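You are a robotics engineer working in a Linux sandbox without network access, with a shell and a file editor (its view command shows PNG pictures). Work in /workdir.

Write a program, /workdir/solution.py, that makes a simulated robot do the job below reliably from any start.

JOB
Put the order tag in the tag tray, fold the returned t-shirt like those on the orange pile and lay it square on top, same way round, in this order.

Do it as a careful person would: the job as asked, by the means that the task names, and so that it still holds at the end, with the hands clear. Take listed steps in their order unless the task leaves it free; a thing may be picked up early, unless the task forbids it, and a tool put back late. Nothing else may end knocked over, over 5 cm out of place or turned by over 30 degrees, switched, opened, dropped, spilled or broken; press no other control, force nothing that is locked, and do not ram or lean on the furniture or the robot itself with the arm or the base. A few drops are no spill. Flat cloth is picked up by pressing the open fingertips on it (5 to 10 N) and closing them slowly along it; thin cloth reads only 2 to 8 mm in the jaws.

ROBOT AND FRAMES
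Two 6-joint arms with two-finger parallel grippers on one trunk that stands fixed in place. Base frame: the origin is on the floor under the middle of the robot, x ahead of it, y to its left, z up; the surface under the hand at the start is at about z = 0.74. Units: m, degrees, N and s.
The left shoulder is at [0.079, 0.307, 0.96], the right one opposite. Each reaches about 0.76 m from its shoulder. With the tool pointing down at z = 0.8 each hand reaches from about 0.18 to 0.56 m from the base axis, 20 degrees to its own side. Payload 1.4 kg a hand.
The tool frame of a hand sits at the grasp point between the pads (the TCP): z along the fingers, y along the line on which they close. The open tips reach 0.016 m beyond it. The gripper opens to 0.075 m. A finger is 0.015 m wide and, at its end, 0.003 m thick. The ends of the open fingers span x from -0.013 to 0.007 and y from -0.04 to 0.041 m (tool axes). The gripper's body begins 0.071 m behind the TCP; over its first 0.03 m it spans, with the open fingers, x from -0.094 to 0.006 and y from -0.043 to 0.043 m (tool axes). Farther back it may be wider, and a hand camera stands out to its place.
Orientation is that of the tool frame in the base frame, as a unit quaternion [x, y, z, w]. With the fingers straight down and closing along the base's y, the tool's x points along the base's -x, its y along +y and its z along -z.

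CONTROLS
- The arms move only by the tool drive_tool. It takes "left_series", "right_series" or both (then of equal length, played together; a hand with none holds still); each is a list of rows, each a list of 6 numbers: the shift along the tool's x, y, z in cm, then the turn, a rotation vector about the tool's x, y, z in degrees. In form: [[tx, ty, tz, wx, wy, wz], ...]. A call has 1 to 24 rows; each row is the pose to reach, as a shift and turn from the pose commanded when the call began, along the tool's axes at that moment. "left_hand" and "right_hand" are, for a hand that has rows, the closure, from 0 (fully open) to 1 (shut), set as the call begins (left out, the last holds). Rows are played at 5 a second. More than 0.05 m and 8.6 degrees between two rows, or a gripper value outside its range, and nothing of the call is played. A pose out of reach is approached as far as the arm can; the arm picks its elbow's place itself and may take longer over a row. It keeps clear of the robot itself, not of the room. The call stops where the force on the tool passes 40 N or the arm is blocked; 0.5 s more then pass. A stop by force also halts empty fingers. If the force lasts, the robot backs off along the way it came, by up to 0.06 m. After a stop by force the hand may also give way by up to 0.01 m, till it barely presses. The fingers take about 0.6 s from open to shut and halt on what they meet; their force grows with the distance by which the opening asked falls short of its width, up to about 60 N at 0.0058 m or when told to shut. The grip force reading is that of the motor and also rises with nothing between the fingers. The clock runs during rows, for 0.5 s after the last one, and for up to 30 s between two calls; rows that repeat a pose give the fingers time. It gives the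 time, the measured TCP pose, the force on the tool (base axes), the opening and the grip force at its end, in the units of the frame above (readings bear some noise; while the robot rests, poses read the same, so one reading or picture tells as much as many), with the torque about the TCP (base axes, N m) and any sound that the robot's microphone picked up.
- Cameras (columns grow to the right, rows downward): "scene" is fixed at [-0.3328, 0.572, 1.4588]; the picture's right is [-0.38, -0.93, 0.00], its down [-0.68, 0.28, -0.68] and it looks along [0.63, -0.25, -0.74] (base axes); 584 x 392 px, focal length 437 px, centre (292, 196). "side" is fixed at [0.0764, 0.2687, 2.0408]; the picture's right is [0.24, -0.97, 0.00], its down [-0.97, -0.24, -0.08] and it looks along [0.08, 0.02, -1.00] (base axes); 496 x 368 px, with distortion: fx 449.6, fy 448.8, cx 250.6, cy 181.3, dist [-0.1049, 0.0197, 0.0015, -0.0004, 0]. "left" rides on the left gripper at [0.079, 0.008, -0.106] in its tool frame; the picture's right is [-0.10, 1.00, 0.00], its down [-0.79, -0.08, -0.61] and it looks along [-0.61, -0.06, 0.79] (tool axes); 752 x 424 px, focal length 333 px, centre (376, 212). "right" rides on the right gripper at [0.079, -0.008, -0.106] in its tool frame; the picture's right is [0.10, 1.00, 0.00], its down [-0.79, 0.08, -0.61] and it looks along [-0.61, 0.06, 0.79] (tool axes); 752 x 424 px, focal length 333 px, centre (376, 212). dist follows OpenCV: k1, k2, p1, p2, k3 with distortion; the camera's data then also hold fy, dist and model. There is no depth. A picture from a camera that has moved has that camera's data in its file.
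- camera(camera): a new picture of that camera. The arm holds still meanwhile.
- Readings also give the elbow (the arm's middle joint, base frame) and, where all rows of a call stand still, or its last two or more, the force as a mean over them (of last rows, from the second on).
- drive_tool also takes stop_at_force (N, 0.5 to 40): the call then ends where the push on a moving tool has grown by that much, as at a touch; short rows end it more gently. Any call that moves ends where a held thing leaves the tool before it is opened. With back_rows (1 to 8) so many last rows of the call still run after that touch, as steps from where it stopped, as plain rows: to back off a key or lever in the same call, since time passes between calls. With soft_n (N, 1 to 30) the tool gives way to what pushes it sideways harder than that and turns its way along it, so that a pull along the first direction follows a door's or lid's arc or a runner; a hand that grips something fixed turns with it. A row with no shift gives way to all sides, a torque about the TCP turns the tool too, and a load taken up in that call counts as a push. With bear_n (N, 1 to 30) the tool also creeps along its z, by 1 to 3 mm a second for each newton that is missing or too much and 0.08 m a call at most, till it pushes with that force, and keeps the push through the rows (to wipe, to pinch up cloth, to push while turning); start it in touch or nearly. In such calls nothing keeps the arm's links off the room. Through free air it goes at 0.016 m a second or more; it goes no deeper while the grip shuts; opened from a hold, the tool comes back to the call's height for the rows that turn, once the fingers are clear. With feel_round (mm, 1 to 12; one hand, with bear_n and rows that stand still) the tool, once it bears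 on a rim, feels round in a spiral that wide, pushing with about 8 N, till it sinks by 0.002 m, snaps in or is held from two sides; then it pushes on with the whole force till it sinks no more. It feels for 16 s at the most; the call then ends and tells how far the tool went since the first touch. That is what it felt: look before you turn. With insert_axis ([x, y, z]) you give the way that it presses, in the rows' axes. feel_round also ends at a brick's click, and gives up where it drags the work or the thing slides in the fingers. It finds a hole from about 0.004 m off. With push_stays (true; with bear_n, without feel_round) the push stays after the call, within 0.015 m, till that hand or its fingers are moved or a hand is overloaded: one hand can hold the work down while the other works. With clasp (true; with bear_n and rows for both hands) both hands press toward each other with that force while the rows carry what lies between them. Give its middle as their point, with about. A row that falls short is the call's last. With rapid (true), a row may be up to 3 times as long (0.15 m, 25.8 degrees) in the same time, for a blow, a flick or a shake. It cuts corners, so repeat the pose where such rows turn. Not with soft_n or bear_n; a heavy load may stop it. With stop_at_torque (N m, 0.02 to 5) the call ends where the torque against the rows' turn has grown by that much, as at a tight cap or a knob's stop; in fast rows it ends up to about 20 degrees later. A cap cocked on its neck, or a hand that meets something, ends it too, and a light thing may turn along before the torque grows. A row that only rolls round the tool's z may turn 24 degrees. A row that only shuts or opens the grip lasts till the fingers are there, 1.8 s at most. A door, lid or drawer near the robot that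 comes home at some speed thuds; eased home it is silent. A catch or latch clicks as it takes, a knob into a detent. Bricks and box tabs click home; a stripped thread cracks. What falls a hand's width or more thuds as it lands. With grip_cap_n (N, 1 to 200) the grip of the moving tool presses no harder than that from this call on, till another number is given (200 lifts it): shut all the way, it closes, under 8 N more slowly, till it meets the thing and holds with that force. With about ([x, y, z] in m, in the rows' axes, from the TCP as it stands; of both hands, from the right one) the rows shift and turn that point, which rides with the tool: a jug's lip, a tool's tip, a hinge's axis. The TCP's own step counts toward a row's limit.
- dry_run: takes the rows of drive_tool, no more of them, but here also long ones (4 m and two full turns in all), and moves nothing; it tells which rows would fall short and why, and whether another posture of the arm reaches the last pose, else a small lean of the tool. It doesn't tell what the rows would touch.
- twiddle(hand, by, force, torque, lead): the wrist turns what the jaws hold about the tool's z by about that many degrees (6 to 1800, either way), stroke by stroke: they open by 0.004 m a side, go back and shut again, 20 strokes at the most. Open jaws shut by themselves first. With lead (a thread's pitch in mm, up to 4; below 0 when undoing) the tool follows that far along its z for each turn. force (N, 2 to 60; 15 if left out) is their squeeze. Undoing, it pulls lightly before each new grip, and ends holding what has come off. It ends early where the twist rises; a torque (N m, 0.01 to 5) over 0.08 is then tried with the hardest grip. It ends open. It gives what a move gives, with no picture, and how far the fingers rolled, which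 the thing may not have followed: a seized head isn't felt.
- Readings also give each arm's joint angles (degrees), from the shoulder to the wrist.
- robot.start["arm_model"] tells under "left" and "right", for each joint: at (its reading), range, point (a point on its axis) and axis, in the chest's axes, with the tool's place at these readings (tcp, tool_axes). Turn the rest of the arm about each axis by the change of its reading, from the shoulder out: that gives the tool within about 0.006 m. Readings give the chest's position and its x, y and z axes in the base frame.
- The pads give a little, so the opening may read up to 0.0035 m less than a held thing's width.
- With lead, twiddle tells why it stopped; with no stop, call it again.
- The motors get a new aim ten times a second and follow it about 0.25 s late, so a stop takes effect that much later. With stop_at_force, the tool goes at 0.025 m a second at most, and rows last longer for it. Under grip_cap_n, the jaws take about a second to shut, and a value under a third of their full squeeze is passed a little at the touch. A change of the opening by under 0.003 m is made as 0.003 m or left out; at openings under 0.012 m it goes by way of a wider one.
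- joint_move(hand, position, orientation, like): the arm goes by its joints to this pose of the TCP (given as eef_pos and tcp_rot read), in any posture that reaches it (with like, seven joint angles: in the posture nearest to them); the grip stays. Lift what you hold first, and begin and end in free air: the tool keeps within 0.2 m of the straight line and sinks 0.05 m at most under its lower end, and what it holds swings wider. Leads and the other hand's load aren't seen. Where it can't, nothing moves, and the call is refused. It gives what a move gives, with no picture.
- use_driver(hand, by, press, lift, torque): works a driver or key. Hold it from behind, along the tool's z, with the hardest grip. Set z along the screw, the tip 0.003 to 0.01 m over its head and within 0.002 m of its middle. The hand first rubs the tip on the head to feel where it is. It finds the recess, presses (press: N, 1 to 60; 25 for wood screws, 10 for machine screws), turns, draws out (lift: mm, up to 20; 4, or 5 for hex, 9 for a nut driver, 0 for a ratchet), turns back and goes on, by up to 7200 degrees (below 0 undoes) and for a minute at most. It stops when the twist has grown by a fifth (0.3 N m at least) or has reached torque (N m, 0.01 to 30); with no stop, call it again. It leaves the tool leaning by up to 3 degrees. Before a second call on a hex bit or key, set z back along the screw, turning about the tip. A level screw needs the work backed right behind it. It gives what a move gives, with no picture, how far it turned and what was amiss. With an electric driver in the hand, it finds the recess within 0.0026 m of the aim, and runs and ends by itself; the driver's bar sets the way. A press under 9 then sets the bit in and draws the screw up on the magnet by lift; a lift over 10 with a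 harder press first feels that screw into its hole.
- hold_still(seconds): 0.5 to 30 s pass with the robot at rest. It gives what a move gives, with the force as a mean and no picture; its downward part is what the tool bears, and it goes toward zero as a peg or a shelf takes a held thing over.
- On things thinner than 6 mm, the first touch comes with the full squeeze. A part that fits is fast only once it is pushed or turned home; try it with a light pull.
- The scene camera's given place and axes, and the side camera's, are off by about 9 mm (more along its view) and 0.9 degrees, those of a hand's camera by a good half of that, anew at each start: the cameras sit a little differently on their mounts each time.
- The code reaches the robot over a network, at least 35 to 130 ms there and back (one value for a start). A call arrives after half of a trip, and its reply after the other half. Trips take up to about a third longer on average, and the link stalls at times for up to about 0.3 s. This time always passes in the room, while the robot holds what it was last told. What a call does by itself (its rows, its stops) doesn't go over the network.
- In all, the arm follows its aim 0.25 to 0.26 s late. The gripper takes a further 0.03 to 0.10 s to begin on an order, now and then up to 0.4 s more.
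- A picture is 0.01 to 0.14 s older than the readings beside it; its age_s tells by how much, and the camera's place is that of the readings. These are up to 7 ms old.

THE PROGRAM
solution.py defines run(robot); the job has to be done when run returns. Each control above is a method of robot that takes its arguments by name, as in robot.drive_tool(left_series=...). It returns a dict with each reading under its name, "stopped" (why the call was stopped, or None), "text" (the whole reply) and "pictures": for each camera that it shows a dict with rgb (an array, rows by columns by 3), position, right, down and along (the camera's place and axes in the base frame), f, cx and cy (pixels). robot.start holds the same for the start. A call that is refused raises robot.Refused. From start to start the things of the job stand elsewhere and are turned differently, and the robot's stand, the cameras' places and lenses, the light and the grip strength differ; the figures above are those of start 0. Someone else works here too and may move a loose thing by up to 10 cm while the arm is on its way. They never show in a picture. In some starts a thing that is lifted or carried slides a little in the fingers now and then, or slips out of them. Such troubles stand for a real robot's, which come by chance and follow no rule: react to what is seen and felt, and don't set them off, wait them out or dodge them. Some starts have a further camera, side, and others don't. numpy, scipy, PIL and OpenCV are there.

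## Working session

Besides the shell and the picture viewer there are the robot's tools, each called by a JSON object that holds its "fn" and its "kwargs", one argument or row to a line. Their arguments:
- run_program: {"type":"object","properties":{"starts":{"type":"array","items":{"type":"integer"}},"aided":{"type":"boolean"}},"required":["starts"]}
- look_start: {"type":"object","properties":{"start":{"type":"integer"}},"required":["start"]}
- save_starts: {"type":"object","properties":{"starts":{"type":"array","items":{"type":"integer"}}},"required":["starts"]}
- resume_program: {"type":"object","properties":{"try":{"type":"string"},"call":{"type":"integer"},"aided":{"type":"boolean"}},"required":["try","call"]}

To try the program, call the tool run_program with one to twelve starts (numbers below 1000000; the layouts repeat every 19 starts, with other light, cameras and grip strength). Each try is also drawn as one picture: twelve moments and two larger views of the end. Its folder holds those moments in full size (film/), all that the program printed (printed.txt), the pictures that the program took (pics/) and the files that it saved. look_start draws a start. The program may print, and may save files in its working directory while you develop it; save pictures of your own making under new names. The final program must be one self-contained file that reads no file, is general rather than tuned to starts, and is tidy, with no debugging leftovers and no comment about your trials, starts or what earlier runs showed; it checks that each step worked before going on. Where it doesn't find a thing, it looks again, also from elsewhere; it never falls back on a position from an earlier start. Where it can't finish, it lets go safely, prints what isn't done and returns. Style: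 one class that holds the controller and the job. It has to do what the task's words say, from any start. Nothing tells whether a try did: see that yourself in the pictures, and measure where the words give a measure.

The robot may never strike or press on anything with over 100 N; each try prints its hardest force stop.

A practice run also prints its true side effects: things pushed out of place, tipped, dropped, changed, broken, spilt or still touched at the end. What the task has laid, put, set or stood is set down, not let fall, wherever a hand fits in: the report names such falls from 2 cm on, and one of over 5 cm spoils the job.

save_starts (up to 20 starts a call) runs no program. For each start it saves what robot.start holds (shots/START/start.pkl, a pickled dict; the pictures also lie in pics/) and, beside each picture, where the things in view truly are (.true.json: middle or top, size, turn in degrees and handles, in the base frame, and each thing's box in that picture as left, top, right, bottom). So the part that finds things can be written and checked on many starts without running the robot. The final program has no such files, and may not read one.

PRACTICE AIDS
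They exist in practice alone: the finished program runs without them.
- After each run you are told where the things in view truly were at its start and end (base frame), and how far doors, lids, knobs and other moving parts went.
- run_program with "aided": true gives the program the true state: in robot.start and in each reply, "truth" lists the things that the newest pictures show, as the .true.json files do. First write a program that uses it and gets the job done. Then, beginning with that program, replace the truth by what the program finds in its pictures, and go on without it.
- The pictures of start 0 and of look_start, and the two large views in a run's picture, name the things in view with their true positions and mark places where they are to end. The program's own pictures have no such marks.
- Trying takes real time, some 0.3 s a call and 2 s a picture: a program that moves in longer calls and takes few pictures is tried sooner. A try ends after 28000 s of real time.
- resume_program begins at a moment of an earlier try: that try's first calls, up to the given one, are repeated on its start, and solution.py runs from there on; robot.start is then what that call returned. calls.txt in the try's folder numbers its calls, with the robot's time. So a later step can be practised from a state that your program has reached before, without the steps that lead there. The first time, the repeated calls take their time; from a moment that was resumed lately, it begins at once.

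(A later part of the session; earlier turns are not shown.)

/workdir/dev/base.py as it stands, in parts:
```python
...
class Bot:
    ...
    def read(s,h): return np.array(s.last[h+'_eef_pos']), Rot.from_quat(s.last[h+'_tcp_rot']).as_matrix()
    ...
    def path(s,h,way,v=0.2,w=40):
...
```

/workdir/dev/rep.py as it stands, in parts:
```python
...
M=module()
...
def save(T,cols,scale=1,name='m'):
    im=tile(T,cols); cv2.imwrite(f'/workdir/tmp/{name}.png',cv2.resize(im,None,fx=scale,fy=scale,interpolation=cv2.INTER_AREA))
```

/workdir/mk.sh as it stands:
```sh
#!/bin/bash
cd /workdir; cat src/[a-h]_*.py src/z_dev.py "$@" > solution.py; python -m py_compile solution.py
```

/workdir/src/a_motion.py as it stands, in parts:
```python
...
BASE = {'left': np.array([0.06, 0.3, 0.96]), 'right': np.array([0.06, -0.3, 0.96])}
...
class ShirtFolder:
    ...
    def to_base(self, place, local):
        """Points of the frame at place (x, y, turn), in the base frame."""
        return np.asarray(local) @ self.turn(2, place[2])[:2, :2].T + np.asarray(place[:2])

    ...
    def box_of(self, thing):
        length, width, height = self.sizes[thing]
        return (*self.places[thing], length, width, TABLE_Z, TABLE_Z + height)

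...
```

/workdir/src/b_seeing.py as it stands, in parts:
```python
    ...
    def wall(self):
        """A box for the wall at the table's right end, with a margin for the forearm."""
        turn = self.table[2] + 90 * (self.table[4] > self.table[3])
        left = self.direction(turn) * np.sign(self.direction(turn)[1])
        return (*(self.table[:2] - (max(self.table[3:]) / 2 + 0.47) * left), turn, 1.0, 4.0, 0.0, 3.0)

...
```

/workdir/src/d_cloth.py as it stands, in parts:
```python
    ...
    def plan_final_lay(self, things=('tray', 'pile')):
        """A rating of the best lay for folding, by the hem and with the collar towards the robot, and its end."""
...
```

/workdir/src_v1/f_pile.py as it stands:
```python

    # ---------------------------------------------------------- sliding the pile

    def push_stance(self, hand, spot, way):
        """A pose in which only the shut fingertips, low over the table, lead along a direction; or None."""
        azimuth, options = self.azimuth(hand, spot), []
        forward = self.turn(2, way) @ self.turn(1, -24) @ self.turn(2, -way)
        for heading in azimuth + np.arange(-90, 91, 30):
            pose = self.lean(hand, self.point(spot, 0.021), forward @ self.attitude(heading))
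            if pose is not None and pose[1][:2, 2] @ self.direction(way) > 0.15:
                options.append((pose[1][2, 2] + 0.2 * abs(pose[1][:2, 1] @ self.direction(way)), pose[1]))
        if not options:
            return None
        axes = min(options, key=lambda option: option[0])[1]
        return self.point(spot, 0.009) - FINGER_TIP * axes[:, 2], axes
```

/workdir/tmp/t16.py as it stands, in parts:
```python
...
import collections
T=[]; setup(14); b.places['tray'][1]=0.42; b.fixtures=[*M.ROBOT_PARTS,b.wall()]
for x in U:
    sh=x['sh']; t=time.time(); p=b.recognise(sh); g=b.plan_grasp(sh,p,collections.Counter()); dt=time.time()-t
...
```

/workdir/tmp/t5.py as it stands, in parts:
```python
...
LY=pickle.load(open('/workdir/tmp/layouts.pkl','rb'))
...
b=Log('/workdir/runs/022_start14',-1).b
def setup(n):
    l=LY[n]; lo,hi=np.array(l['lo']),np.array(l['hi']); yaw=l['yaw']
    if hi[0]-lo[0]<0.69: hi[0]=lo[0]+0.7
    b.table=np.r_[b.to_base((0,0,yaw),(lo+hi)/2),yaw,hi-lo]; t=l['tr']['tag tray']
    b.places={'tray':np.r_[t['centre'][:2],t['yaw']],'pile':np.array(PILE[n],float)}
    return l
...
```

```bash
cd /workdir && cat src/e_fold.py src/g_job.py src/z_dev.py src/x11.py src/s14.py
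```

```text
    # ------------------------------------------------------------------- folding

    def plan_fold(self, spots, goals, onward, rest, arch):
        """Waypoints that turn the cloth over, in an arch from spots to goals, and end with a stroke onward; or None."""
        shares, lifts = np.array([0, 0.04, 0.2, 0.4, 0.6, 0.8, 1]), arch * np.array([0, 0.22, 0.66, 1, 1, 0.6, 0])
        for angle in (45, 20, 0):
            tips = {}
            for hand, spot in spots.items():
                run, low = goals[hand] - spot, rest + angle / 6000
                tips[hand] = [self.point(spot + share * run, lift * np.linalg.norm(run) + share * low)
                              for share, lift in zip(shares, lifts)]
                tips[hand].append(self.point(goals[hand] + 0.03 * self.direction(onward), low))
            turns = [self.turn(2, onward) @ self.turn(1, share * angle) @ self.turn(2, -onward) for share in (*shares, 1)]
            ways = self.plan_hold(tips, turns, onward + 90)
            if ways:
                return ways
        return None

    def fold_over(self, ways, shirt, opening):
        """Pinch the cloth, turn it over, and stroke its end flat on letting go; whether it stayed in the fingers."""
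        shifts = self.pinch({hand: way[0] for hand, way in ways.items()}, shirt, opening)
        if shifts:
            ways = {hand: [(position + np.r_[shifts[hand], 0], axes) for position, axes in way]
                    for hand, way in ways.items()}
        held = shifts and self.move({hand: way[1:-1] for hand, way in ways.items()}, 0.15)
        self.let_go(ways, held and {hand: way[-1:] for hand, way in ways.items()}, 0.02)
        return bool(held)

    def mirrored(self, shirt, place, side, along, crease):
        """The spot to pinch on a side's edge, at a distance from the hem, and where it goes to fold on a crease."""
        local = self.to_local(place, shirt['outline'])
        near = local[np.abs(local[:, 0] - along) < 0.006]
        edge, inward = self.edge_near(shirt, self.to_base(place, near[(side * near[:, 1]).argmax()]))
        along, across = self.to_local(place, edge) * [1, side]
        return edge + 0.011 * inward, self.to_base(place, (along, side * (2 * crease - across + 0.022)))

    def fold_side(self, shirt, place, side, crease):
        """Fold in what sticks out on one side, with both hands if they reach; False if nothing does."""
        along, across = (self.to_local(place, shirt['points']) * [1, side]).T
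        hem, moves = np.percentile(along, 0.5), []
        if across[along < hem + 0.06].max() > crease + 0.022:
            moves.append(self.mirrored(shirt, place, side, hem + 0.025, crease - 0.004))
        along, across = along[along > hem + 0.06], across[along > hem + 0.06]
        if across.max() > crease + 0.022:
            moves.append(self.mirrored(shirt, place, side, along[across > across.max() - 0.03].mean(), crease))
        onward = place[2] - 90 * side
        choices = [dict(zip(hands, moves)) for hands in (HANDS, HANDS[::-1]) if len(moves) == 2]
        choices += [{hand: move} for move in moves for hand in sorted(HANDS, key=lambda hand: self.radius(hand, move[0]))]
        for choice in choices:
            ways = self.plan_fold(*({hand: move[part] for hand, move in choice.items()} for part in (0, 1)),
                                  onward, 0.014, 0.42)
            if ways:
                self.fold_over(ways, shirt, 0.028)
                break
        return bool(moves)

    def fold_sides(self, shirt, place):
        """Fold in both sides till only a strip is left; its chart, and whether that was done."""
        crease = FOLD_AT
        for side in (1, -1):
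            for _ in range(5):
                if not self.fold_side(shirt, place, side, crease):
                    break
                shirt = self.watch(shirt['middle'])
            else:
                return shirt, False
            folded = np.percentile(side * self.to_local(place, shirt['points'])[:, 1], 98)
            crease = FOLD_AT + np.clip(FOLD_AT - folded, -0.008, 0.008)
        return shirt, True

    def corner_spots(self, shirt, place, inset, margin):
        """For each hand, a spot near its corner at the folded t-shirt's near end, to which a place's x axis points."""
        local, spots = self.to_local(place, shirt['points']), {}
        for hand, side in zip(HANDS, (-1, 1)):
            tail = local[local[:, 0] > np.percentile(local[:, 0], 99) - 0.06]
            across = side * (np.percentile(side * tail[:, 1], 97) - margin)
            along = local[np.abs(local[:, 1] - across) < 0.005, 0].max() - inset
            spots[hand] = self.to_base(place, (along, across))
        return spots

    def fold_half(self, shirt, place):
        """Bring the shoulders over to the hem with both hands; whether that was done."""
        for inset in (0.012, 0.025, 0.038):
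            spots = self.corner_spots(shirt, place, inset, 0.016)
            goals = {hand: self.to_base(place, self.to_local(place, spot) * [1, 1.03] - [HALF_FOLD_RUN, 0])
                     for hand, spot in spots.items()}
            ways = self.plan_fold(spots, goals, place[2] + 180, 0.025, 0.3)
            if ways:
                return self.fold_over(ways, shirt, 0.035)
        return False

    def fit_box(self, shirt, place, size):
        """The rectangle (x, y, turn, length, width) that agrees best with the folded t-shirt's outline."""
        outline = self.thinned(shirt['outline'], 250)
        terms = [(np.arange(5), lambda box: 1000 * self.outside(box, outline), 0.05)]
        return self.adjust([*shirt['middle'], place[2], *size[:2]], np.array([0.02, 0.02, 8, 0.03, 0.03]), terms,
                           np.geomspace(40, 6, 10))

    def fold(self, shirt, place):
        """Fold the spread t-shirt; its chart, and its rectangle with the collar towards x if it came out neat."""
        shirt, done = self.fold_sides(shirt, place)
        if not done:
            return shirt, None
        place = self.fit(shirt, STRIP, place)
        done = self.fold_half(shirt, place)
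        shirt = self.watch(self.to_base(place, (0.08, 0)), 0.012)
        return shirt, self.fit_box(shirt, (0, 0, self.wrap(place[2] + 180)), PACKET) if done else None

    # ------------------------------------------------------------------- the job

    def fold_neatly(self, middle):
        """Spread and fold the t-shirt, afresh if need be; its chart and its rectangle."""
        for _ in range(MOST_FOLDS):
            shirt, packet = self.fold(*self.spread(middle))
            if packet is not None:
                return shirt, packet
            middle = shirt['middle']
        raise RuntimeError('the t-shirt is not folded neatly')

    def pile_up(self, shirt, packet):
        """Slide the pile before the folded t-shirt and draw that up on it."""
        before = self.to_base(packet, (-packet[3] / 2 - PILE_FOOT[0] / 2 - 0.035, 0))
        if not self.slide_pile(np.r_[before, packet[2]], [packet, self.box_of('tray')]):
            raise RuntimeError('the pile does not come within reach of both hands')
        self.track_pile(HANDS)
        self.load_pile(self.carry_to_pile(shirt, packet))


import pickle, time, traceback
class Dev(ShirtFolder):
    def __init__(s, robot):
        super().__init__(robot); s.n=0; s.f=open('trace.txt','w'); s.lf=open('log.pkl','wb'); s.truth={}; s.keep(robot.start); s.t0=time.time()
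        s.dump('start',None,{k:v for k,v in robot.start.items() if k!='pictures'},list(robot.start['pictures']))
    def keep(s,r):
        for t in r.get('truth') or []:
            if t['name'].startswith('folded') and t['centre'][2]<0.785: continue
            s.truth[t['name']]=t
    def dump(s,*a): pickle.dump((s.n,)+a,s.lf); s.lf.flush()
    def say(s,*a): print(f"[{s.n}] t={s.reading['time_s']:.0f}/{time.time()-s.t0:.0f}",*[np.round(x,3) if isinstance(x,(np.ndarray,float)) else x for x in a],file=s.f,flush=True)
    def call(s,control,**k):
        r=super().call(control,**k); s.n+=1; s.keep(r); s.lastreply=r
        d={a:b for a,b in r.items() if a not in('pictures','text')}
        if control=='camera':
            p=dict(r['pictures'][k['camera']]); p['rgb']=cv2.imencode('.jpg',p['rgb'][:,:,::-1],[1,96,cv2.IMWRITE_JPEG_SAMPLING_FACTOR,cv2.IMWRITE_JPEG_SAMPLING_FACTOR_444])[1]; d['pictures']={k['camera']:p}
        s.dump(control,k,d,dict(s.command))
        if r.get('stopped'): s.say('STOP',r['stopped'])
        return r
    def keep_track(s,hand,*a):
        c=s.command[hand]; ok=super().keep_track(hand,*a)
        if not ok: s.say('SHORT',hand,'cmd',c[0],'read',s.read_pose(hand)[0],s.angle_between(c[1],s.read_pose(hand)[1]),s.reading[hand+'_wrist_force'])
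        return ok
    def data(s,tag,d): s.dump('data',tag,d,None)
    def watch(s,*a,**k):
        sh=super().watch(*a,**k); s.record(sh); return sh
    def record(s,sh,**k):
        t=s.truth.get('returned t-shirt',{}); s.data('shirt',dict(outline=sh['outline'],print=sh['print'],truth=t,views=[v['n'] for v in sh['views']],**k)); s.say('shirt area',sh['area'],'open',t.get('lies_open'))
    def shoot(s,c):
        v=super().shoot(c); v['n']=s.n; return v
    def realign(s,h,*a):
        r=super().realign(h,*a); s.ra[h]=r; return r
    ra={}
    def pinch(s,poses,*a,**k):
        ok=super().pinch(poses,*a,**k); s.data('pinch',{h:p[0]+0.015*p[1][:,2] for h,p in poses.items()})
        for h,p in poses.items(): s.say('pinch',h,p[0][:2],'shift',np.round(s.ra[h]*1000),'miss',np.round((s.actual(h)[0]-p[0]-np.r_[s.ra[h],0])*1000),'tilt',round(np.degrees(np.arccos(-p[1][2,2]))),'w',s.grip_width(h))
        return ok
    def set_jaws(s,hands,opening,**k):
        r=super().set_jaws(hands,opening,**k)
        if 'bear_n' in k and not all(map(s.has_cloth,hands)): s.say('EMPTY',[h for h in hands if not s.has_cloth(h)])
        return r
    def judge(s):
        t=s.truth['returned t-shirt']; p=s.truth['folded orange t-shirt']; p=(*p['centre'][:2],p['yaw']+90); L=lambda x:np.round(1000*s.to_local(p,x)).astype(int).tolist()
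        s.say('JUDGE corners',L(t['corners']),'neck',L(t['neck']),'own',L(t['own_corners']),'z',[round(1000*(c[2]-.802)) for c in t['own_corners']+[t['neck']]],'top',round(t['top_z']-.802,3))
    def piles(s):
        T=sorted([t for t in s.lastreply.get('truth') or [] if t['name'].startswith('folded')],key=lambda t:-t['centre'][2]); T=[(*t['centre'][:2],t['yaw']+90) for t in T]
        return T and (np.round(T[0],3), [np.round(np.r_[1000*s.to_local(T[0],t[:2]),t[2]-T[0][2]]).tolist() for t in T[1:]])
    def track_pile(s,*a,**k):
        g=s.places['pile']; V=super().track_pile(*a,**k); s.say('pile guess',g,'seen',s.places['pile'],*s.piles()); return V
    def bear_down(s,h,*a):
        r=super().bear_down(h,*a); s.fs.append(round(s.reading[h+'_wrist_force'][2])); return r
    def drag_pile(s,h,way,*a):
        s.fs=[]; super().drag_pile(h,way,*a); s.say('drag',h,way[0][0],way[-1][0],'tilt',[round(np.degrees(np.arccos(-p[1][2,2]))) for p in way],s.fs)
    def lay_out(s,*a): s.say('lay',*a); return super().lay_out(*a)
    def state(s,tag): s.dump('state',tag,{k:v for k,v in s.__dict__.items() if k in('errors','places','table','truth','holding')},None)
def run(robot):
    s=Dev(robot)
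    try: main(s)
    except Exception: s.say(traceback.format_exc())
    s.state('end'); s.say('end')
def restore(s,errors,places,table):
    s.errors={k:np.array(v) for k,v in errors.items()}; s.places={k:np.array(v) for k,v in places.items()}; s.table=np.array(table)
    s.fixed_cameras=[k for k in errors if k not in HANDS]; s.state('restored')
MOST_LAYS=9; MOST_FOLDS=1
def snap(s,g=None):
    g=s.places['pile'] if g is None else g; s.data('snap',[s.peek(h,s.lookout(h,g,sw,d,z))['n'] for h,sw,d,z in(('right',10,0.16,0.3),('right',20,0.25,0.14))])
def main(s):
    V=s.survey(); mid=s.chart(V)['middle']; s.state('surveyed'); s.put_tag_in_tray(); s.rest(); s.state('tag'); s.say('tag done')
    sh,p=s.spread(mid); s.state('flat'); s.say('FLAT',p)
    sh,pk=s.fold(sh,p); s.state('packet'); s.say('PACKET',pk)
    if pk is None: return
    s.say('print',s.read_print(sh['views'],pk[:3],0.02))
    s.track_pile(); home=s.places['pile']; s.pile_up(sh,pk); s.rest(); snap(s); s.judge(); s.say(*s.piles()); s.state('laid')
    s.say('HOME',s.push_home(home)); snap(s); s.judge(); s.rest()
STATE= ({'left': [-0.3546, -0.3239, 0.0085, -0.0041, 0.0052, -0.0019, 0.7808, 1.3576, -0.232, 1.9483, -0.9933, -2.0678], 'right': [-0.1858, -0.4229, -0.1071, 0.0053, 0.0025, -0.0023, -0.1742, 1.3609, -0.7633, 0.5186, 1.2946, 0.8637], 'scene': [0.0584, -0.002, 0.1202, 0.0011, -0.0055, 0.0035, 0.0, 0.0, 0.0, 0.0, 0.0, 0.0], 'side': [0.0408, 0.6864, 0.2876, -0.0, -0.0036, -0.0038, 0.0, 0.0, 0.0, 0.0, 0.0, 0.0]}, {'tray': [0.5114, 0.2471, 90.3948], 'tag': [0.5195, 0.2533, -3.331], 'pile': [0.4171, -0.4625, 21.0304]}, [0.5639, -0.1411, 0.345, 0.685, 1.3007])
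```

```bash
cd /workdir && cat src/f_pile.py
```

```text
    # ---------------------------------------------------------- sliding the pile

    def track_pile(self, hands=None):
        """Find the pile again near where it is thought to be."""
        guess = self.places['pile']
        for attempt in range(1, 4):
            views = [self.peek(hand, self.lookout(hand, guess, swing * attempt, 0.14, 0.32, -2 * swing))
                     for hand in hands or [self.nearer_hand(guess)] for swing in (-10, 10)]
            terms = [(np.arange(3), lambda place, view=view, eye=self.eye(view), blob=blob:
                      self.shape_misfit(view, eye, 'pile', place, blob), 1.0)
                     for view, blob in self.sightings(views, 'pile', guess, 0.16)]
            if len(terms) >= 2:
                fits = [self.adjust(guess + [0, 0, turn], np.array([0.05, 0.05, 60]), terms, np.geomspace(40, 4, 9))
                        for turn in (0, -20, 20)]
                self.places['pile'] = max(fits, key=lambda place: sum(
                    (1 / (1 + (misfit(place) / 2) ** 2)).sum() for _, misfit, _ in terms))
                top = None if self.loaded else self.read_print(views, self.places['pile'], SIZES['pile'][2])
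                if top is not None:
                    self.places['pile'] = top
                return views
        raise RuntimeError('the pile is not to be seen')

    @staticmethod
    def spots_of(places, local):
        """Points given in the frames of many places, in the base frame."""
        turn, local = np.exp(1j * np.radians(places[..., 2])), np.asarray(local)
        spots = places[..., 0] + 1j * places[..., 1] + turn * (local[..., 0] + 1j * local[..., 1])
        return np.stack([spots.real, spots.imag], axis=-1)

    def cramping(self, places, boxes):
        """By how much the pile, at these places, comes too near to boxes or to falling off the table."""
        spots = self.spots_of(places[..., None, :], PILE_RIM)
        room = np.minimum.reduce([self.outside(box, spots) for box in boxes]).min(axis=-1)
        return np.maximum(0.025 - room, 0) + np.maximum(0.07 + self.outside(self.table, places), 0)

    def way_round(self, goal, boxes):
        """The place by way of which the pile slides to a goal, clear of boxes and within reach."""
        start = self.places['pile']
        spots = np.vstack([goal[:2], self.grid((0.1, -0.7), (0.75, 0.5), 0.02).reshape(-1, 2)])
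        vias = np.c_[spots, np.full(len(spots), start[2] + self.wrap(goal[2] - start[2]))]
        cramped = self.cramping(np.vstack([np.linspace(start, vias, 12), np.linspace(vias, vias[0], 12)]), boxes)
        first, second = (np.linalg.norm(spots - end[:2], axis=1) for end in (start, goal))
        radius = np.minimum(*(self.radius(hand, spots) for hand in HANDS))
        cost = (first + second + 10 * cramped.max(axis=0) + 10 * np.maximum(np.abs(radius - 0.4) - 0.15, 0)
                + 10 * np.maximum(0.12 - self.outside(MOUNTING_PLATE, spots), 0) + (first < 0.06))
        cost[1:] += 0.12
        cost[0] -= first[0] < 0.06
        return vias[cost.argmin()]

    def plan_slide(self, goal):
        """A hand and its poses, with the open fingertips on one spot of the pile all the way to a goal; or None."""
        places = np.linspace(self.places['pile'], goal, 5)
        hand = min(HANDS, key=lambda hand: self.radius(hand, places).max())
        outward = self.azimuth(hand, places[self.radius(hand, places).argmax()])
        for most_tilt, inset in ((0, 0.0), (4, 0.03), (12, 0.05), (20, 0.06), (28, 0.06)):
            spots = places[:, :2] - inset * self.direction(outward + places[:, 2] - places[2, 2]).T
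            for swing in (0, -15, 15, -30, 30):
                poses = [self.level_stance(hand, self.point(spot, SIZES['pile'][2] + 0.006), [outward + swing + turn],
                                           most_tilt) for spot, turn in zip(spots, places[:, 2] - places[2, 2])]
                if all(poses):
                    return hand, [(self.point(spot, SIZES['pile'][2]) - FINGER_TIP * axes[:, 2], axes)
                                  for spot, (_, axes) in zip(spots, poses)]
        return None

    def bear_down(self, hand, shift, axes):
        """Shift a pressing hand's aim, deeper or less deep as its force asks for; whether it followed."""
        deeper = np.clip((SLIDE_PRESS - self.reading[hand + '_wrist_force'][2]) / 1800, -0.005, 0.005)
        return self.move({hand: [(self.aimed(hand)[0] + np.r_[shift, -deeper], axes)]}, 0.06, lag=0.08)

    def drag_pile(self, hand, way):
        """Press on the pile so firmly that it slides as one, and lead it along a way."""
        position, axes = way[0]
        self.travel(hand, self.shifted(hand, (position + 0.035 * UP, axes), (0, 0)), 0.16, FULL_OPENING)
        self.holding[hand] = True
        self.move({hand: [self.correct(hand, (position + 0.004 * UP, axes))]}, 0.06)
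        for _ in range(12):
            if self.reading[hand + '_wrist_force'][2] > SLIDE_PRESS - 2:
                break
            self.bear_down(hand, (0, 0), axes)
        run = (way[-1][0] - position)[:2]
        # The loaded arm gives, so the fingertips stay a little behind their reading.
        goal = self.actual(hand)[0][:2] + run * (1 + 0.012 / np.linalg.norm(run))
        for _ in range(50):
            left = goal - self.actual(hand)[0][:2]
            distance = np.linalg.norm(left)
            step = min(distance, 0.02)
            share = np.clip(1 - (distance - step) / np.linalg.norm(run), 0, 0.999) * (len(way) - 1)
            axes = self.between(way[int(share)], way[int(share) + 1], share % 1)[1]
            if distance < 0.005 or not self.bear_down(hand, left * step / distance, axes):
                break
        # The sideways pull is let off first, or the top shirt would slip as the press eases.
        position, axes = self.actual(hand)[0], self.aimed(hand)[1]
        self.move({hand: [(np.r_[position[:2], self.aimed(hand)[0][2]], axes)]}, 0.06, lag=0.08)
        self.holding[hand] = False
        self.move({hand: [self.shifted(hand, (position + rise * UP, axes), (0, 0)) for rise in (0.005, 0.08)]}, 0.1)
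        self.places['pile'] = self.places['pile'] + np.r_[run - (goal - position[:2]), self.wrap(
            self.bearing(axes[:, 1]) - self.bearing(way[0][1][:, 1]))]

    def slide_pile(self, goal, boxes):
        """Slide the pile to a place, round boxes; whether it is now there."""
        for _ in range(6):
            miss = goal - self.places['pile']
            if np.linalg.norm(miss[:2]) < 0.025 and abs(self.wrap(miss[2])) < 12:
                return True
            plan = self.plan_slide(self.way_round(goal, boxes))
            if plan is None:
                break
            self.drag_pile(*plan)
            self.track_pile()
        return False

    def push_attitudes(self):
        """Tool axes, best first, in which only the shut fingertips lead along x, each with the TCP's offset."""
        options, normals = [], np.r_[self.direction(np.array([-10, 10])), np.zeros((1, 2))]
        for lean, towards, roll in itertools.product(range(6, 55, 6), range(-80, 81, 20), range(0, 360, 15)):
            axes = self.turn(2, towards) @ self.turn(1, -lean) @ self.turn(2, roll) @ TOOL_DOWN
            end, body = FINGER_END @ axes.T, FINGER_BODY @ axes.T
            lead, floor = end[end[:, 0].argmax()], end[:, 2].min()
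            gap = ((lead - body) @ normals).min()
            if gap > 0.002 and lead[2] - floor < 0.01 and body[:, 2].min() - floor > 0.004:
                options.append((min(gap, 0.02) - 0.5 * (lead[2] - floor) - 1e-4 * lean, axes,
                                np.array([-lead[0], -lead[1], 0.005 - floor])))
        return [option[1:] for option in sorted(options, key=lambda option: -option[0])]

    def push_poses(self, spots, normal, check):
        """Poses, all in one attitude, with the fingertips leading along a normal at the spots; or None."""
        turn = self.turn(2, normal)
        for axes, offset in self.push_attitudes:
            poses = [(self.point(spot, 0) + turn @ offset, turn @ axes) for spot in spots]
            if check(*poses):
                return poses
        return None

    def push_reach(self):
        """How far from its shoulder a hand can push, for normals every ten degrees off the arm's direction."""
        reach = np.zeros(37)
        for index in range(19):
            for radius in np.arange(0.7, 0.2, -0.015):
                if self.push_poses([BASE['left'][:2] + (radius, 0)], 10 * index,
                                   lambda pose: self.within_joints('left', *pose)):
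                    reach[index] = reach[36 - index] = radius
                    break
        return reach

    def push_moves(self):
        """Pushes in the pile's frame, as rows: contact, normal, the fingertips' stroke, and the pile's shift and turn."""
        rows = []
        for normal, offset, slant, length in itertools.product(
                (0, 90, 180, 270), (-0.07, -0.045, -0.02, 0.0, 0.02, 0.045, 0.07), (-15, 0, 15), (0.02, 0.045, 0.08)):
            depth, span = PILE_FOOT / 2 if normal % 180 == 0 else PILE_FOOT[::-1] / 2
            start = np.array([-depth, offset * span / 0.1])
            stroke, place, contact = length * self.direction(slant), np.zeros(3), start.copy()
            for _ in range(8):
                # Quasi-static pushing: the force keeps within the friction cone, and the tip slides if it has to.
                step, lever = self.to_local((0, 0, place[2]), stroke / 8), np.array([-contact[1], contact[0]])
                mobility = np.eye(2) + np.outer(lever, lever) / PILE_GYRATION ** 2
                force = np.linalg.solve(mobility, step)
                force = np.array([1.0, np.clip(force[1] / force[0], -PUSH_FRICTION, PUSH_FRICTION)])
                force *= step[0] / (mobility @ force)[0]
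                contact[1] += step[1] - (mobility @ force)[1]
                place = np.r_[self.to_base(place, force), place[2] + np.degrees(lever @ force / PILE_GYRATION ** 2)]
            if abs(place[2]) < 24 and abs(contact[1]) < span - 0.012:
                frame = (0, 0, normal)
                rows.append([*self.to_base(frame, start), normal + place[2] / 2, *self.to_base(frame, stroke),
                             *self.to_base(frame, place[:2]), place[2]])
        return np.array(rows)

    def push_margin(self, hand, places, moves):
        """How far within a hand's reach pushes are, at these places of the pile."""
        margins = []
        for share in (-0.2, 1.0):
            spots = self.spots_of(places, moves[..., :2] + share * moves[..., 3:5])
            away = spots - BASE[hand][:2]
            off = (places[..., 2] + moves[..., 2] - np.degrees(np.arctan2(away[..., 1], away[..., 0]))) % 360
            margins += [np.interp(off, np.arange(0, 361, 10), self.push_reach) - 0.01 - self.radius(hand, spots),
                        self.radius(hand, spots) - 0.22, self.outside(MOUNTING_PLATE, spots) - 0.09]
        return np.minimum.reduce(margins)

    def plan_pushes(self, miss, boxes):
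        """First pushes, best first, of short series that bring the pile to where it misses least, clear of boxes."""
        moves = self.push_moves
        backs = moves[:, :2] - self.direction(moves[:, 2]).T * np.array([0.02, 0.06])[:, None, None]
        places, firsts, costs, ranked = self.places['pile'][None], np.array([-1]), np.zeros(1), []
        allowed = self.cramping(places, boxes)[0] + 0.003
        for _ in range(12):
            margin = np.maximum(*(self.push_margin(hand, places[:, None], moves) for hand in HANDS))
            for box, back in itertools.product(boxes, backs):
                margin[self.outside(box, self.spots_of(places[:, None], back)) < 0.025] = -1
            old, move = np.nonzero(margin > 0)
            firsts = np.where(firsts[old] < 0, move, firsts[old])
            costs = costs[old] + PUSH_COST + 0.3 * np.maximum(0.03 - margin[old, move], 0)
            places = np.c_[self.spots_of(places[old], moves[move, 5:7]), places[old, 2] + moves[move, 7]]
            totals = costs + miss(places)
            order = np.argsort(totals)
            cells = np.round(places[order] / [0.012, 0.012, 6]) @ [1, 1e3, 1e6]
            order = order[np.sort(np.unique(cells, return_index=True)[1])][:1500]
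            order = order[self.cramping(places[order], boxes) <= allowed][:300]
            places, firsts, costs = places[order], firsts[order], costs[order]
            ranked += zip(totals[order], firsts)
            if not len(order) or costs.min() > min(ranked)[0]:
                break
        now = miss(self.places['pile'][None])[0]
        return [moves[first] for first in dict.fromkeys(first for total, first in sorted(ranked) if total < now)]

    def push_pile(self, move):
        """Make a push with the shut fingertips against the lowest shirt; False if no hand can."""
        place = self.places['pile']
        contact, normal = self.to_base(place, move[:2]), place[2] + move[2]
        stroke, back = self.to_base((0, 0, place[2]), move[3:5]), -0.03 * self.direction(normal)
        side = round(move[2] / 90) % 4
        slack = self.push_slack.get(side, 0.008)
        touch = contact + slack * self.direction(normal)
        for hand in sorted(HANDS, key=lambda hand: -self.push_margin(hand, place, move)):
            poses = self.push_poses([contact + back, touch, touch + stroke], normal, lambda first, second, last: (
                self.reaches(hand, *first) and self.reaches(hand, *second) and self.reaches(hand, *last, ['tray'])))
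            above = poses and self.lean(hand, poses[0][0] + 0.09 * UP, poses[0][1])
            if above:
                self.travel(hand, above, 0.15, 0.0)
                if (self.move({hand: [(poses[0][0] + 0.015 * UP, poses[0][1])]}, 0.12)
                        and self.move({hand: [self.correct(hand, poses[0])]}, 0.08)):
                    self.move({hand: [self.correct(hand, pose) for pose in poses[1:]]}, 0.07)
                    self.places['pile'] = np.r_[self.to_base(place, move[5:7]), place[2] + move[7]]
                position, axes = self.aimed(hand)
                self.move({hand: [self.lean(hand, position + np.r_[back, rise], axes) for rise in (0.01, 0.1)]}, 0.15)
                expected = self.places['pile']
                self.track_pile()
                lost = (expected - self.places['pile'])[:2] @ self.direction(normal)
                self.push_slack[side] = np.clip(slack + 0.6 * lost, 0.0, 0.03)
                return True
        return False

    def push_home(self, home):
        """Push the loaded pile back to its place, looking after each push; whether it is there."""
        def miss(places):
            return np.linalg.norm(places[:, :2] - home[:2], axis=1) + 0.0012 * np.abs(self.wrap(places[:, 2] - home[2]))
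        for _ in range(MOST_PUSHES):
            if miss(self.places['pile'][None])[0] < 0.02 or not any(
                    map(self.push_pile, self.plan_pushes(miss, [self.box_of('tray')])[:20])):
                break
        return miss(self.places['pile'][None])[0] < 0.04

    # -------------------------------------------------------------------- piling

    def plan_carry(self, shirt, packet):
        """Waypoints that take the folded t-shirt by the corners of its fold and draw it up on the pile; or None."""
        pile, top = self.places['pile'], SIZES['pile'][2]
        spots = self.corner_spots(shirt, (*packet[:2], packet[2] + 180), 0.005, 0.016)
        width = np.linalg.norm(spots['left'] - spots['right']) + 0.004
        way = [(0, 0), (0, 0.03), (0.08, 0.1), (0.25, 0.15), (0.55, 0.15), (0.78, 0.115), (0.92, top + 0.03), (1, top + 0.018)]
        tips = {hand: [self.point(spots[hand] + share * (self.to_base(pile, (-0.094, side * width)) - spots[hand]), height)
                       for share, height in way] for hand, side in zip(HANDS, (0.5, -0.5))}
        turns = [self.turn(2, min(1, 1.5 * share) * self.wrap(pile[2] - packet[2])) for share, _ in way]
        return self.plan_hold(tips, turns, packet[2] + 90)

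    def carry_to_pile(self, shirt, packet):
        """Lay the folded t-shirt on the pile; whether it was let go there."""
        ways = self.plan_carry(shirt, packet)
        shifts = ways and self.pinch({hand: way[0] for hand, way in ways.items()}, shirt, 0.05)
        held = shifts and self.move({hand: [self.shifted(hand, pose, (shifts[hand] - shifts[self.other(hand)]) / 2)
                                            for pose in way[1:]] for hand, way in ways.items()}, 0.1)
        if ways:
            self.let_go(HANDS, opening=0.035)
        return bool(held)

    def load_pile(self, loaded):
        self.loaded = loaded
        self.sizes['pile'] = (*SIZES['pile'][:2], SIZES['pile'][2] + loaded * PACKET[2])
```

```bash
cd /workdir && cat dev/sub.py dev/rep.py dev/seq.py dev/st.py; cat tmp/t5.py tmp/t8.py tmp/t13.py; ls runs 2>/dev/null | tail -3; ls
```

```text
def sub(f,a,b,n=1):
    f='/workdir/src/'+f; s=open(f).read(); assert a in s,(f,a); open(f,'w').write(s.replace(a,b) if n==0 else s.replace(a,b,n))
"""offline access to a logged try"""
import sys; sys.path.insert(0,'/workdir/dev')
from fake import *
import glob
np.set_printoptions(precision=3,suppress=True,linewidth=200)
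M=module()
def entries(d):
    out=[]
    with open(d+'/log.pkl','rb') as f:
        while True:
            try: out.append(pickle.load(f))
            except EOFError: return out
class One:
    def __init__(s,start): s.start=start
    def camera(s,camera): return s.next
class Log:
    def __init__(s,d,state=None):
        s.E=entries(d); st=dict(s.E[0][3]); st['pictures']=dict.fromkeys(s.E[0][4]); s.rob=One(st); s.b=M.ShirtFolder(s.rob)
        s.states=[(e[0],e[2],e[3]) for e in s.E if e[1]=='state']; s.shots=[e[0] for e in s.E if e[1]=='camera']; s.by={e[0]:e for e in s.E if e[1] not in('state','start','data')}
        s.data=[(e[0],e[2],e[3]) for e in s.E if e[1]=='data']
        s.truth={}
        for e in s.by.values():
            for t in e[3].get('truth') or []:
                if not(t['name'].startswith('folded') and t['centre'][2]<0.785): s.truth.setdefault(t['name'],t)
        if state is not None: s.use(state)
    def use(s,i):
        for k,v in s.states[i][2].items():
            if k!='truth': setattr(s.b,k,v)
    def view(s,n):
        s.b.reading=([s.rob.start]+[x[3] for k,x in s.by.items() if k<n and 'left_eef_pos' in x[3]])[-1]
        e=s.by[n]; c=e[2]['camera']; r=dict(e[3]); p=dict(r['pictures'][c]); p['rgb']=cv2.imdecode(p['rgb'],1)[:,:,::-1].copy(); r['pictures']={c:p}; s.rob.next=r
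        v=s.b.shoot(c); v['n']=n; v['truth']=r.get('truth'); return v
    def views(s,a=0,b=1e9): return [s.view(n) for n in s.shots if a<=n<=b]
PAL=np.array([[60,60,60],[130,130,60],[255,60,0],[0,110,255],[0,255,255],[200,230,255]],'u1')
def tile(T,cols):
    h=max(t.shape[0] for t in T); w=max(t.shape[1] for t in T); T=[np.pad(t,((0,h-t.shape[0]),(0,w-t.shape[1]),(0,0))) for t in T]
    while len(T)%cols: T.append(0*T[0])
    return np.vstack([np.hstack(T[i:i+cols]) for i in range(0,len(T),cols)])
def save(T,cols,scale=1,name='m'):
    im=tile(T,cols); cv2.imwrite(f'/workdir/tmp/{name}.png',cv2.resize(im,None,fx=scale,fy=scale,interpolation=cv2.INTER_AREA))
"""seq.py run [starts]: one row per try of the charted shirt at each look"""
from rep import *
def panel(L,d,pins=(),res=0.0022,size=0.72,centre=None):
    b=L.b; c=(d['outline'].min(0)+d['outline'].max(0))/2 if centre is None else np.array(centre); G=b.grid(c-size/2,c+size/2,res)[::-1,::-1]; A=0; W=1e-6
    for n in d['views']:
        v=L.view(n); lab=b.sample(v,cv2.erode((v['labels']!=0).astype('u1')|cv2.dilate((v['labels']==3).astype('u1'),np.ones((5,5))),np.ones((3,3))),G,d.get('h',.005))
        e=b.eye(v)[0]; D=np.linalg.norm(G-e[:2],axis=2); h=e[2]-.74; w=lab*(v['focal'][0]*h/(D*D+h*h)/1000)**6*(h*h/(D*D+h*h))**2
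        A=A+w[...,None]*b.sample(v,v['rgb'],G,d.get('h',.005))[:,:,::-1]; W=W+w
    im=A/W[...,None]; im=np.ascontiguousarray(np.clip(im*190/np.percentile(im[...,2],97),0,255).astype('u1'))
    px=lambda p:(int((c[1]+size/2-p[1])/res),int((c[0]+size/2-p[0])/res))
    for k,col in(('outline',(255,255,255)),('model',(0,255,0))):
        if d.get(k) is not None and (k!='outline' or OUT): cv2.polylines(im,[np.array([px(p) for p in d[k]])],True,col,1)
    t=d['truth']
    if t:
        for k,p in enumerate(t['own_corners']+[t['neck']]): cv2.circle(im,px(p),2,(255,0,255),-1); cv2.putText(im,'0123n'[k],px(p),0,.5,(0,255,255))
    for h,p in pins: cv2.drawMarker(im,px(p),(255,0,0) if h=='left' else (0,0,255),1,10,2)
    cv2.putText(im,f"{L.name} #{d['views'][-1]} {t.get('lies_open','')} {np.round(c,2)} {d.get('tag','')}",(2,12),0,.42,(255,255,255)); return im
OUT=os.environ.get('OUT')
def panels(d,**k):
    L=Log(d,-1); L.name=d.split('start')[-1]; T=[]
    for i,(n,tag,x) in enumerate(L.data):
        if tag!='shirt': continue
        pins=[]
        for m,t,y in L.data[i+1:]:
            if t=='shirt': break
            if t=='pinch': pins+=list(y.items())
        T.append(lambda x=x,pins=pins:panel(L,x,pins,**k))
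    return T
if __name__=='__main__':
    ds=[f'/workdir/runs/{sys.argv[1]}_start{s}' for s in sys.argv[2].split(',')] if len(sys.argv)>2 and sys.argv[2]!='-' else sorted(glob.glob(f'/workdir/runs/{sys.argv[1]}_start*'))
    sl=eval('slice(%s)'%sys.argv[3]) if len(sys.argv)>3 else slice(None)
    res=float(sys.argv[4]) if len(sys.argv)>4 else 0.0022; size=float(sys.argv[5]) if len(sys.argv)>5 else 0.7
    R=[[f() for f in panels(d,res=res,size=size)[sl]] for d in ds]; R=[r for r in R if r]; cols=int(1920/R[0][0].shape[1]); n=max(map(len,R))
    n=min(cols,n) if n*2>cols else n
    T=[t for r in R for t in r+[0*r[0]]*(-len(r)%n)]; save(T,min(len(T),cols//n*n))
from rep import *
b=Log('/workdir/runs/'+sys.argv[1],-1).b; r=lambda d:{k:np.round(v,4).tolist() for k,v in d.items()}
print('STATE=',(r(b.errors),r(b.places),np.round(b.table,4).tolist()))
import sys,time; sys.path.insert(0,'/workdir/dev')
from rep import *
LY=pickle.load(open('/workdir/tmp/layouts.pkl','rb'))
PILE={0:(0.654,0.029,21),1:(0.177,-0.623,-12),2:(0.542,-0.374,22),3:(0.542,-0.622,-25),4:(0.552,-0.478,-18),5:(0.497,-0.552,-16),6:(0.092,-0.699,-58),7:(0.661,0.065,77),8:(0.457,-0.297,-30),9:(0.526,-0.443,24),10:(0.549,-0.314,27),11:(0.512,-0.617,-28),12:(0.559,-0.476,-29),13:(0.595,-0.529,0),14:(0.431,-0.463,24),15:(0.409,-0.625,-25),16:(0.461,-0.491,21),17:(0.509,-0.346,-21),18:(0.58,-0.548,26)}
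b=Log('/workdir/runs/022_start14',-1).b
def setup(n):
    l=LY[n]; lo,hi=np.array(l['lo']),np.array(l['hi']); yaw=l['yaw']
    if hi[0]-lo[0]<0.69: hi[0]=lo[0]+0.7
    b.table=np.r_[b.to_base((0,0,yaw),(lo+hi)/2),yaw,hi-lo]; t=l['tr']['tag tray']
    b.places={'tray':np.r_[t['centre'][:2],t['yaw']],'pile':np.array(PILE[n],float)}
    return l
if __name__=='__main__':
  rng=np.random.default_rng(0)
  for n in map(int,sys.argv[1:]):
    setup(n); t=time.time(); end=b.plan_final_lay(); pk=b.to_base(end,(-0.30,0)); home=b.places['pile'].copy()
    def push(move):
        place=b.places['pile']; contact,normal=b.to_base(place,move[:2]),place[2]+move[2]
        stroke,back=b.to_base((0,0,place[2]),move[3:5]),-0.03*b.direction(normal)
        for hand in sorted(M.HANDS,key=lambda h:-b.push_margin(h,place,move)):
            poses=b.push_poses(hand,[contact+back,contact,contact+1.1*stroke],normal,b.reaches)
            if poses and b.lean(hand,poses[0][0]+0.09*M.UP,poses[0][1]):
                b.places['pile']=np.r_[b.to_base(place,move[5:7]*rng.uniform(.8,1.05)+rng.normal(0,.003,2)),place[2]+move[7]*rng.uniform(.9,1.5)+rng.normal(0,3)]; cnt.append(hand[0]); return True
        cnt.append('x'); return False
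    b.push_pile=push; b.track_pile=lambda *a:None
    cnt=[]; m=b.slide_pile(b.beyond_both_hands,0.004,[b.box_of('tray'),(*pk,end[2],0.22,0.19)])
    print(n,'end',end,'in',''.join(cnt),round(m,3),b.places['pile'],round(time.time()-t)); cnt=[]
    miss=lambda p:np.linalg.norm(p[:,:2]-home[:2],axis=1)+0.0015*np.abs(b.wrap(p[:,2]-home[2]))
    m=b.slide_pile(miss,0.02,[b.box_of('tray')]); print('    back',''.join(cnt),round(m,3),b.places['pile']-home,round(time.time()-t),flush=True)
import sys; sys.path.insert(0,'/workdir/tmp')
from t5 import *
def synth(poly):
    grid=b.grid((-0.1,-0.9),(1.0,0.8),M.CELL); px=np.round((poly-grid[0,0])/M.CELL).astype(np.int32)[:,::-1]
    mask=cv2.fillPoly(np.zeros(grid.shape[:2],'u1'),[np.ascontiguousarray(px)],1)>0; o=max(b.outlines(mask),key=len)
    return dict(grid=grid,mask=mask,points=grid[mask],outline=grid[o[:,1],o[:,0]],middle=grid[mask].mean(0),area=mask.sum()*M.CELL**2,height=.005,print=np.zeros((0,2)))
tl=lambda p:round(np.degrees(np.arccos(-p[1][2,2])))
if __name__=='__main__':
  for n in map(int,sys.argv[1:]):
    setup(n); t=time.time(); end=b.plan_final_lay(); p=np.r_[b.to_base(end,(0.012,0)),end[2]+180]; sh=synth(b.to_base(p,M.SHIRT)); out=[]
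    b.fold_over=lambda ways,*a:out.append(''.join(f"{h[0]}{tl(w[0])}" for h,w in ways.items())) or True
    for side in (1,-1): k=len(out); b.fold_side(sh,p,side,M.FOLD_AT); len(out)>k or out.append('NONE')
    st=synth(b.to_base(p,M.STRIP)); b.fold_half(st,p) or out.append('NOHALF')
    pk=np.r_[b.to_base(p,(0.085,0)),end[2],.22,.183]; ps=synth(b.to_base(pk,np.array([(1,1),(1,-1),(-1,-1),(-1,1)])*[.11,.0915]))
    legs=[]
    def drag(h,way): legs.append(h[0]+str(max(map(tl,way)))); 
    ps0=b.plan_slide
    def plan(g):
        r=M.ShirtFolder.plan_slide(b,g)
        if r: b.places['pile']=g.copy(); legs.append(np.round(g[:2],2).tolist())
        return r
    b.plan_slide=plan; b.drag_pile=drag; b.track_pile=lambda *a:None; home=b.places['pile'].copy()
    ok=b.slide_pile(np.r_[b.to_base(pk,(-.26,0)),pk[2]],[pk,b.box_of('tray')]); w=b.plan_carry(ps,pk); cnt=[]
    def push(move):
        place=b.places['pile']; contact,normal=b.to_base(place,move[:2]),place[2]+move[2]
        stroke,back=b.to_base((0,0,place[2]),move[3:5]),-0.03*b.direction(normal)
        for hand in sorted(M.HANDS,key=lambda h:-b.push_margin(h,place,move)):
            poses=b.push_poses([contact+back,contact,contact+1.1*stroke],normal,lambda p,q,r:b.reaches(hand,*p) and b.reaches(hand,*q) and b.reaches(hand,*r,['tray']))
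            if poses and b.lean(hand,poses[0][0]+0.09*M.UP,poses[0][1]):
                b.places['pile']=np.r_[b.to_base(place,move[5:7]),place[2]+move[7]]; cnt.append(hand[0]+str(round(100*np.linalg.norm(stroke)))); return True
        cnt.append('x'); return False
    b.push_pile=push; b.load_pile(True); hm=b.push_home(home); b.load_pile(False)
    print(n,'end',end,'clr %.3f room %.3f'%(b.clearance(sh['outline']).min(),-b.outside(b.table,sh['outline']).max()),out,'slide',ok,legs,'carry',w and [tl(x[-1]) for x in w.values()],'home',hm,''.join(cnt),b.places['pile']-home,round(time.time()-t),flush=True)
import sys; sys.path.insert(0,'/workdir/tmp')
from t8 import *
def base(n,res=.0045):
    im=np.zeros((260,380,3),'u1'); px=lambda p:np.round(np.stack([(0.8-np.asarray(p)[...,1])/res,(1.0-np.asarray(p)[...,0])/res],-1)).astype(np.int32)
    rect=lambda B:px(b.to_base(B,np.array([[1,1],[1,-1],[-1,-1],[-1,1]])*np.array(B[3:5])/2))
    cv2.fillPoly(im,[rect(b.table)],(110,110,60)); cv2.fillPoly(im,[rect(M.MOUNTING_PLATE)],(90,90,90))
    for t,c in(('tray',(255,80,0)),('pile',(0,110,255))): cv2.fillPoly(im,[rect(b.box_of(t))],c)
    p=b.places['pile']; cv2.arrowedLine(im,px(p[:2]),px(b.to_base(p,(.1,0))),(255,255,255))
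    for h in M.HANDS: cv2.circle(im,px(M.BASE[h][:2]),int(.635/res),(0,255,0))
    cv2.putText(im,str(n),(2,14),0,.5,(255,255,255)); return im,px,rect
if __name__=='__main__':
    T=[]
    for n in range(19):
        setup(n); im,px,rect=base(n); e=b.plan_final_lay(); cv2.polylines(im,[px(b.to_base(np.r_[b.to_base(e,(.015,0)),e[2]+180],M.SHIRT))],True,(255,255,255)); T.append(im)
    save(T,5)
032_start8
032_start9
033_start4
__pycache__
dev
mk.sh
pics
runs
shots
solution.py
src
src_v1
src_v2
src_v3
src_v4
start0
tmp
```

```bash
cd /workdir && cp -r src src_v5 && cat dev/fake.py && cat > tmp/t13.py <<'EOF'
import sys; sys.path.insert(0,'/workdir/tmp')
from t8 import *
def base(n,res=.0045):
    im=np.zeros((300,380,3),'u1'); px=lambda p:np.round(np.stack([(0.8-np.asarray(p)[...,1])/res,(1.1-np.asarray(p)[...,0])/res],-1)).astype(np.int32)
    rect=lambda B:px(b.to_base(B,np.array([[1,1],[1,-1],[-1,-1],[-1,1]])*np.array(B[3:5])/2))
    cv2.fillPoly(im,[rect(b.table)],(110,110,60)); cv2.fillPoly(im,[rect(M.MOUNTING_PLATE)],(90,90,90))
    for t,c in(('tray',(255,80,0)),('pile',(0,110,255))): cv2.fillPoly(im,[rect(b.box_of(t))],c)
    p=b.places['pile']; cv2.arrowedLine(im,px(p[:2]),px(b.to_base(p,(.1,0))),(255,255,255))
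    for h in M.HANDS: cv2.circle(im,px(M.BASE[h][:2]),int(.635/res),(0,255,0))
    cv2.circle(im,px(LY[n]['tr']['returned t-shirt']['centre'][:2]),25,(0,110,255))
    cv2.putText(im,str(n),(2,14),0,.5,(255,255,255)); return im,px,rect
if __name__=='__main__':
    T=[]
    for n in range(19):
        setup(n); im,px,rect=base(n); S=[]
        for th,c in((['pile'],(255,255,255)),([],(0,255,255))):
            s,e=b.plan_final_lay(th); S.append(round(1000*s)); cv2.polylines(im,[px(b.to_base(np.r_[b.to_base(e,(.015,0)),e[2]+180],M.SHIRT))],True,c)
        cv2.putText(im,str(S),(32,14),0,.5,(255,255,255)); T.append(im)
    save(T,5)
EOF
python - <<'EOF'
s=open('/workdir/tmp/t5.py').read()
a=s.index("    if hi[0]-lo[0]<0.69"); z=s.index("    b.table=")
s=s[:a]+"    hi[0]=lo[0]+0.69; lo[1]=hi[1]-1.305\n"+s[z:s.index("if __name__")]
s=s.replace("    return l","    b.fixtures=[*M.ROBOT_PARTS,b.wall()]\n    return l")
open('/workdir/tmp/t5.py','w').write(s)
EOF
sed -i 's/end=b.plan_final_lay();/end=b.plan_final_lay()[1];/' tmp/t8.py; ./mk.sh src/x11.py; cd dev; OMP_NUM_THREADS=1 python ../tmp/t13.py
```

```text
"""kinematic stand-in for the robot, to check that the code runs"""
import sys,pickle,numpy as np,importlib.util,os,cv2
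from scipy.spatial.transform import Rotation as Rot
def module():
    spec=importlib.util.spec_from_file_location('sol','/workdir/solution.py'); m=importlib.util.module_from_spec(spec); spec.loader.exec_module(m); return m
class Fake:
    class Refused(Exception): pass
    def __init__(s,start): s.start=start; s.r=dict(start); s.t=0
    def drive_tool(s,**k):
        for h in('left','right'):
            if h+'_series' in k:
                rows=np.array(k[h+'_series']); assert 1<=len(rows)<=24
                f=3 if k.get('rapid') else 1; A=np.vstack([np.zeros(6),rows])
                assert np.linalg.norm(np.diff(A[:,:3],axis=0),axis=1).max()<=5*f
                R=Rot.from_rotvec(A[:,3:],degrees=True); assert np.degrees((R[:-1].inv()*R[1:]).magnitude()).max()<=8.6*f
                R0=Rot.from_quat(s.r[h+'_tcp_rot']); s.r[h+'_eef_pos']=np.array(s.r[h+'_eef_pos'])+R0.apply(rows[-1,:3]/100); s.r[h+'_tcp_rot']=(R0*R[-1]).as_quat(); n=len(rows)
        s.r['time_s']+=n/5+.5; s.r['stopped']=None; return dict(s.r)
    def camera(s,camera): return dict(s.r,pictures={camera:s.start['pictures'][camera]})
if __name__=='__main__':
    m=module(); os.chdir('/workdir/tmp')
    for n in sys.argv[1:]:
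        m.run(Fake(pickle.load(open(f'/workdir/shots/{n}/start.pkl','rb')))); print(open('trace.txt').read())
```

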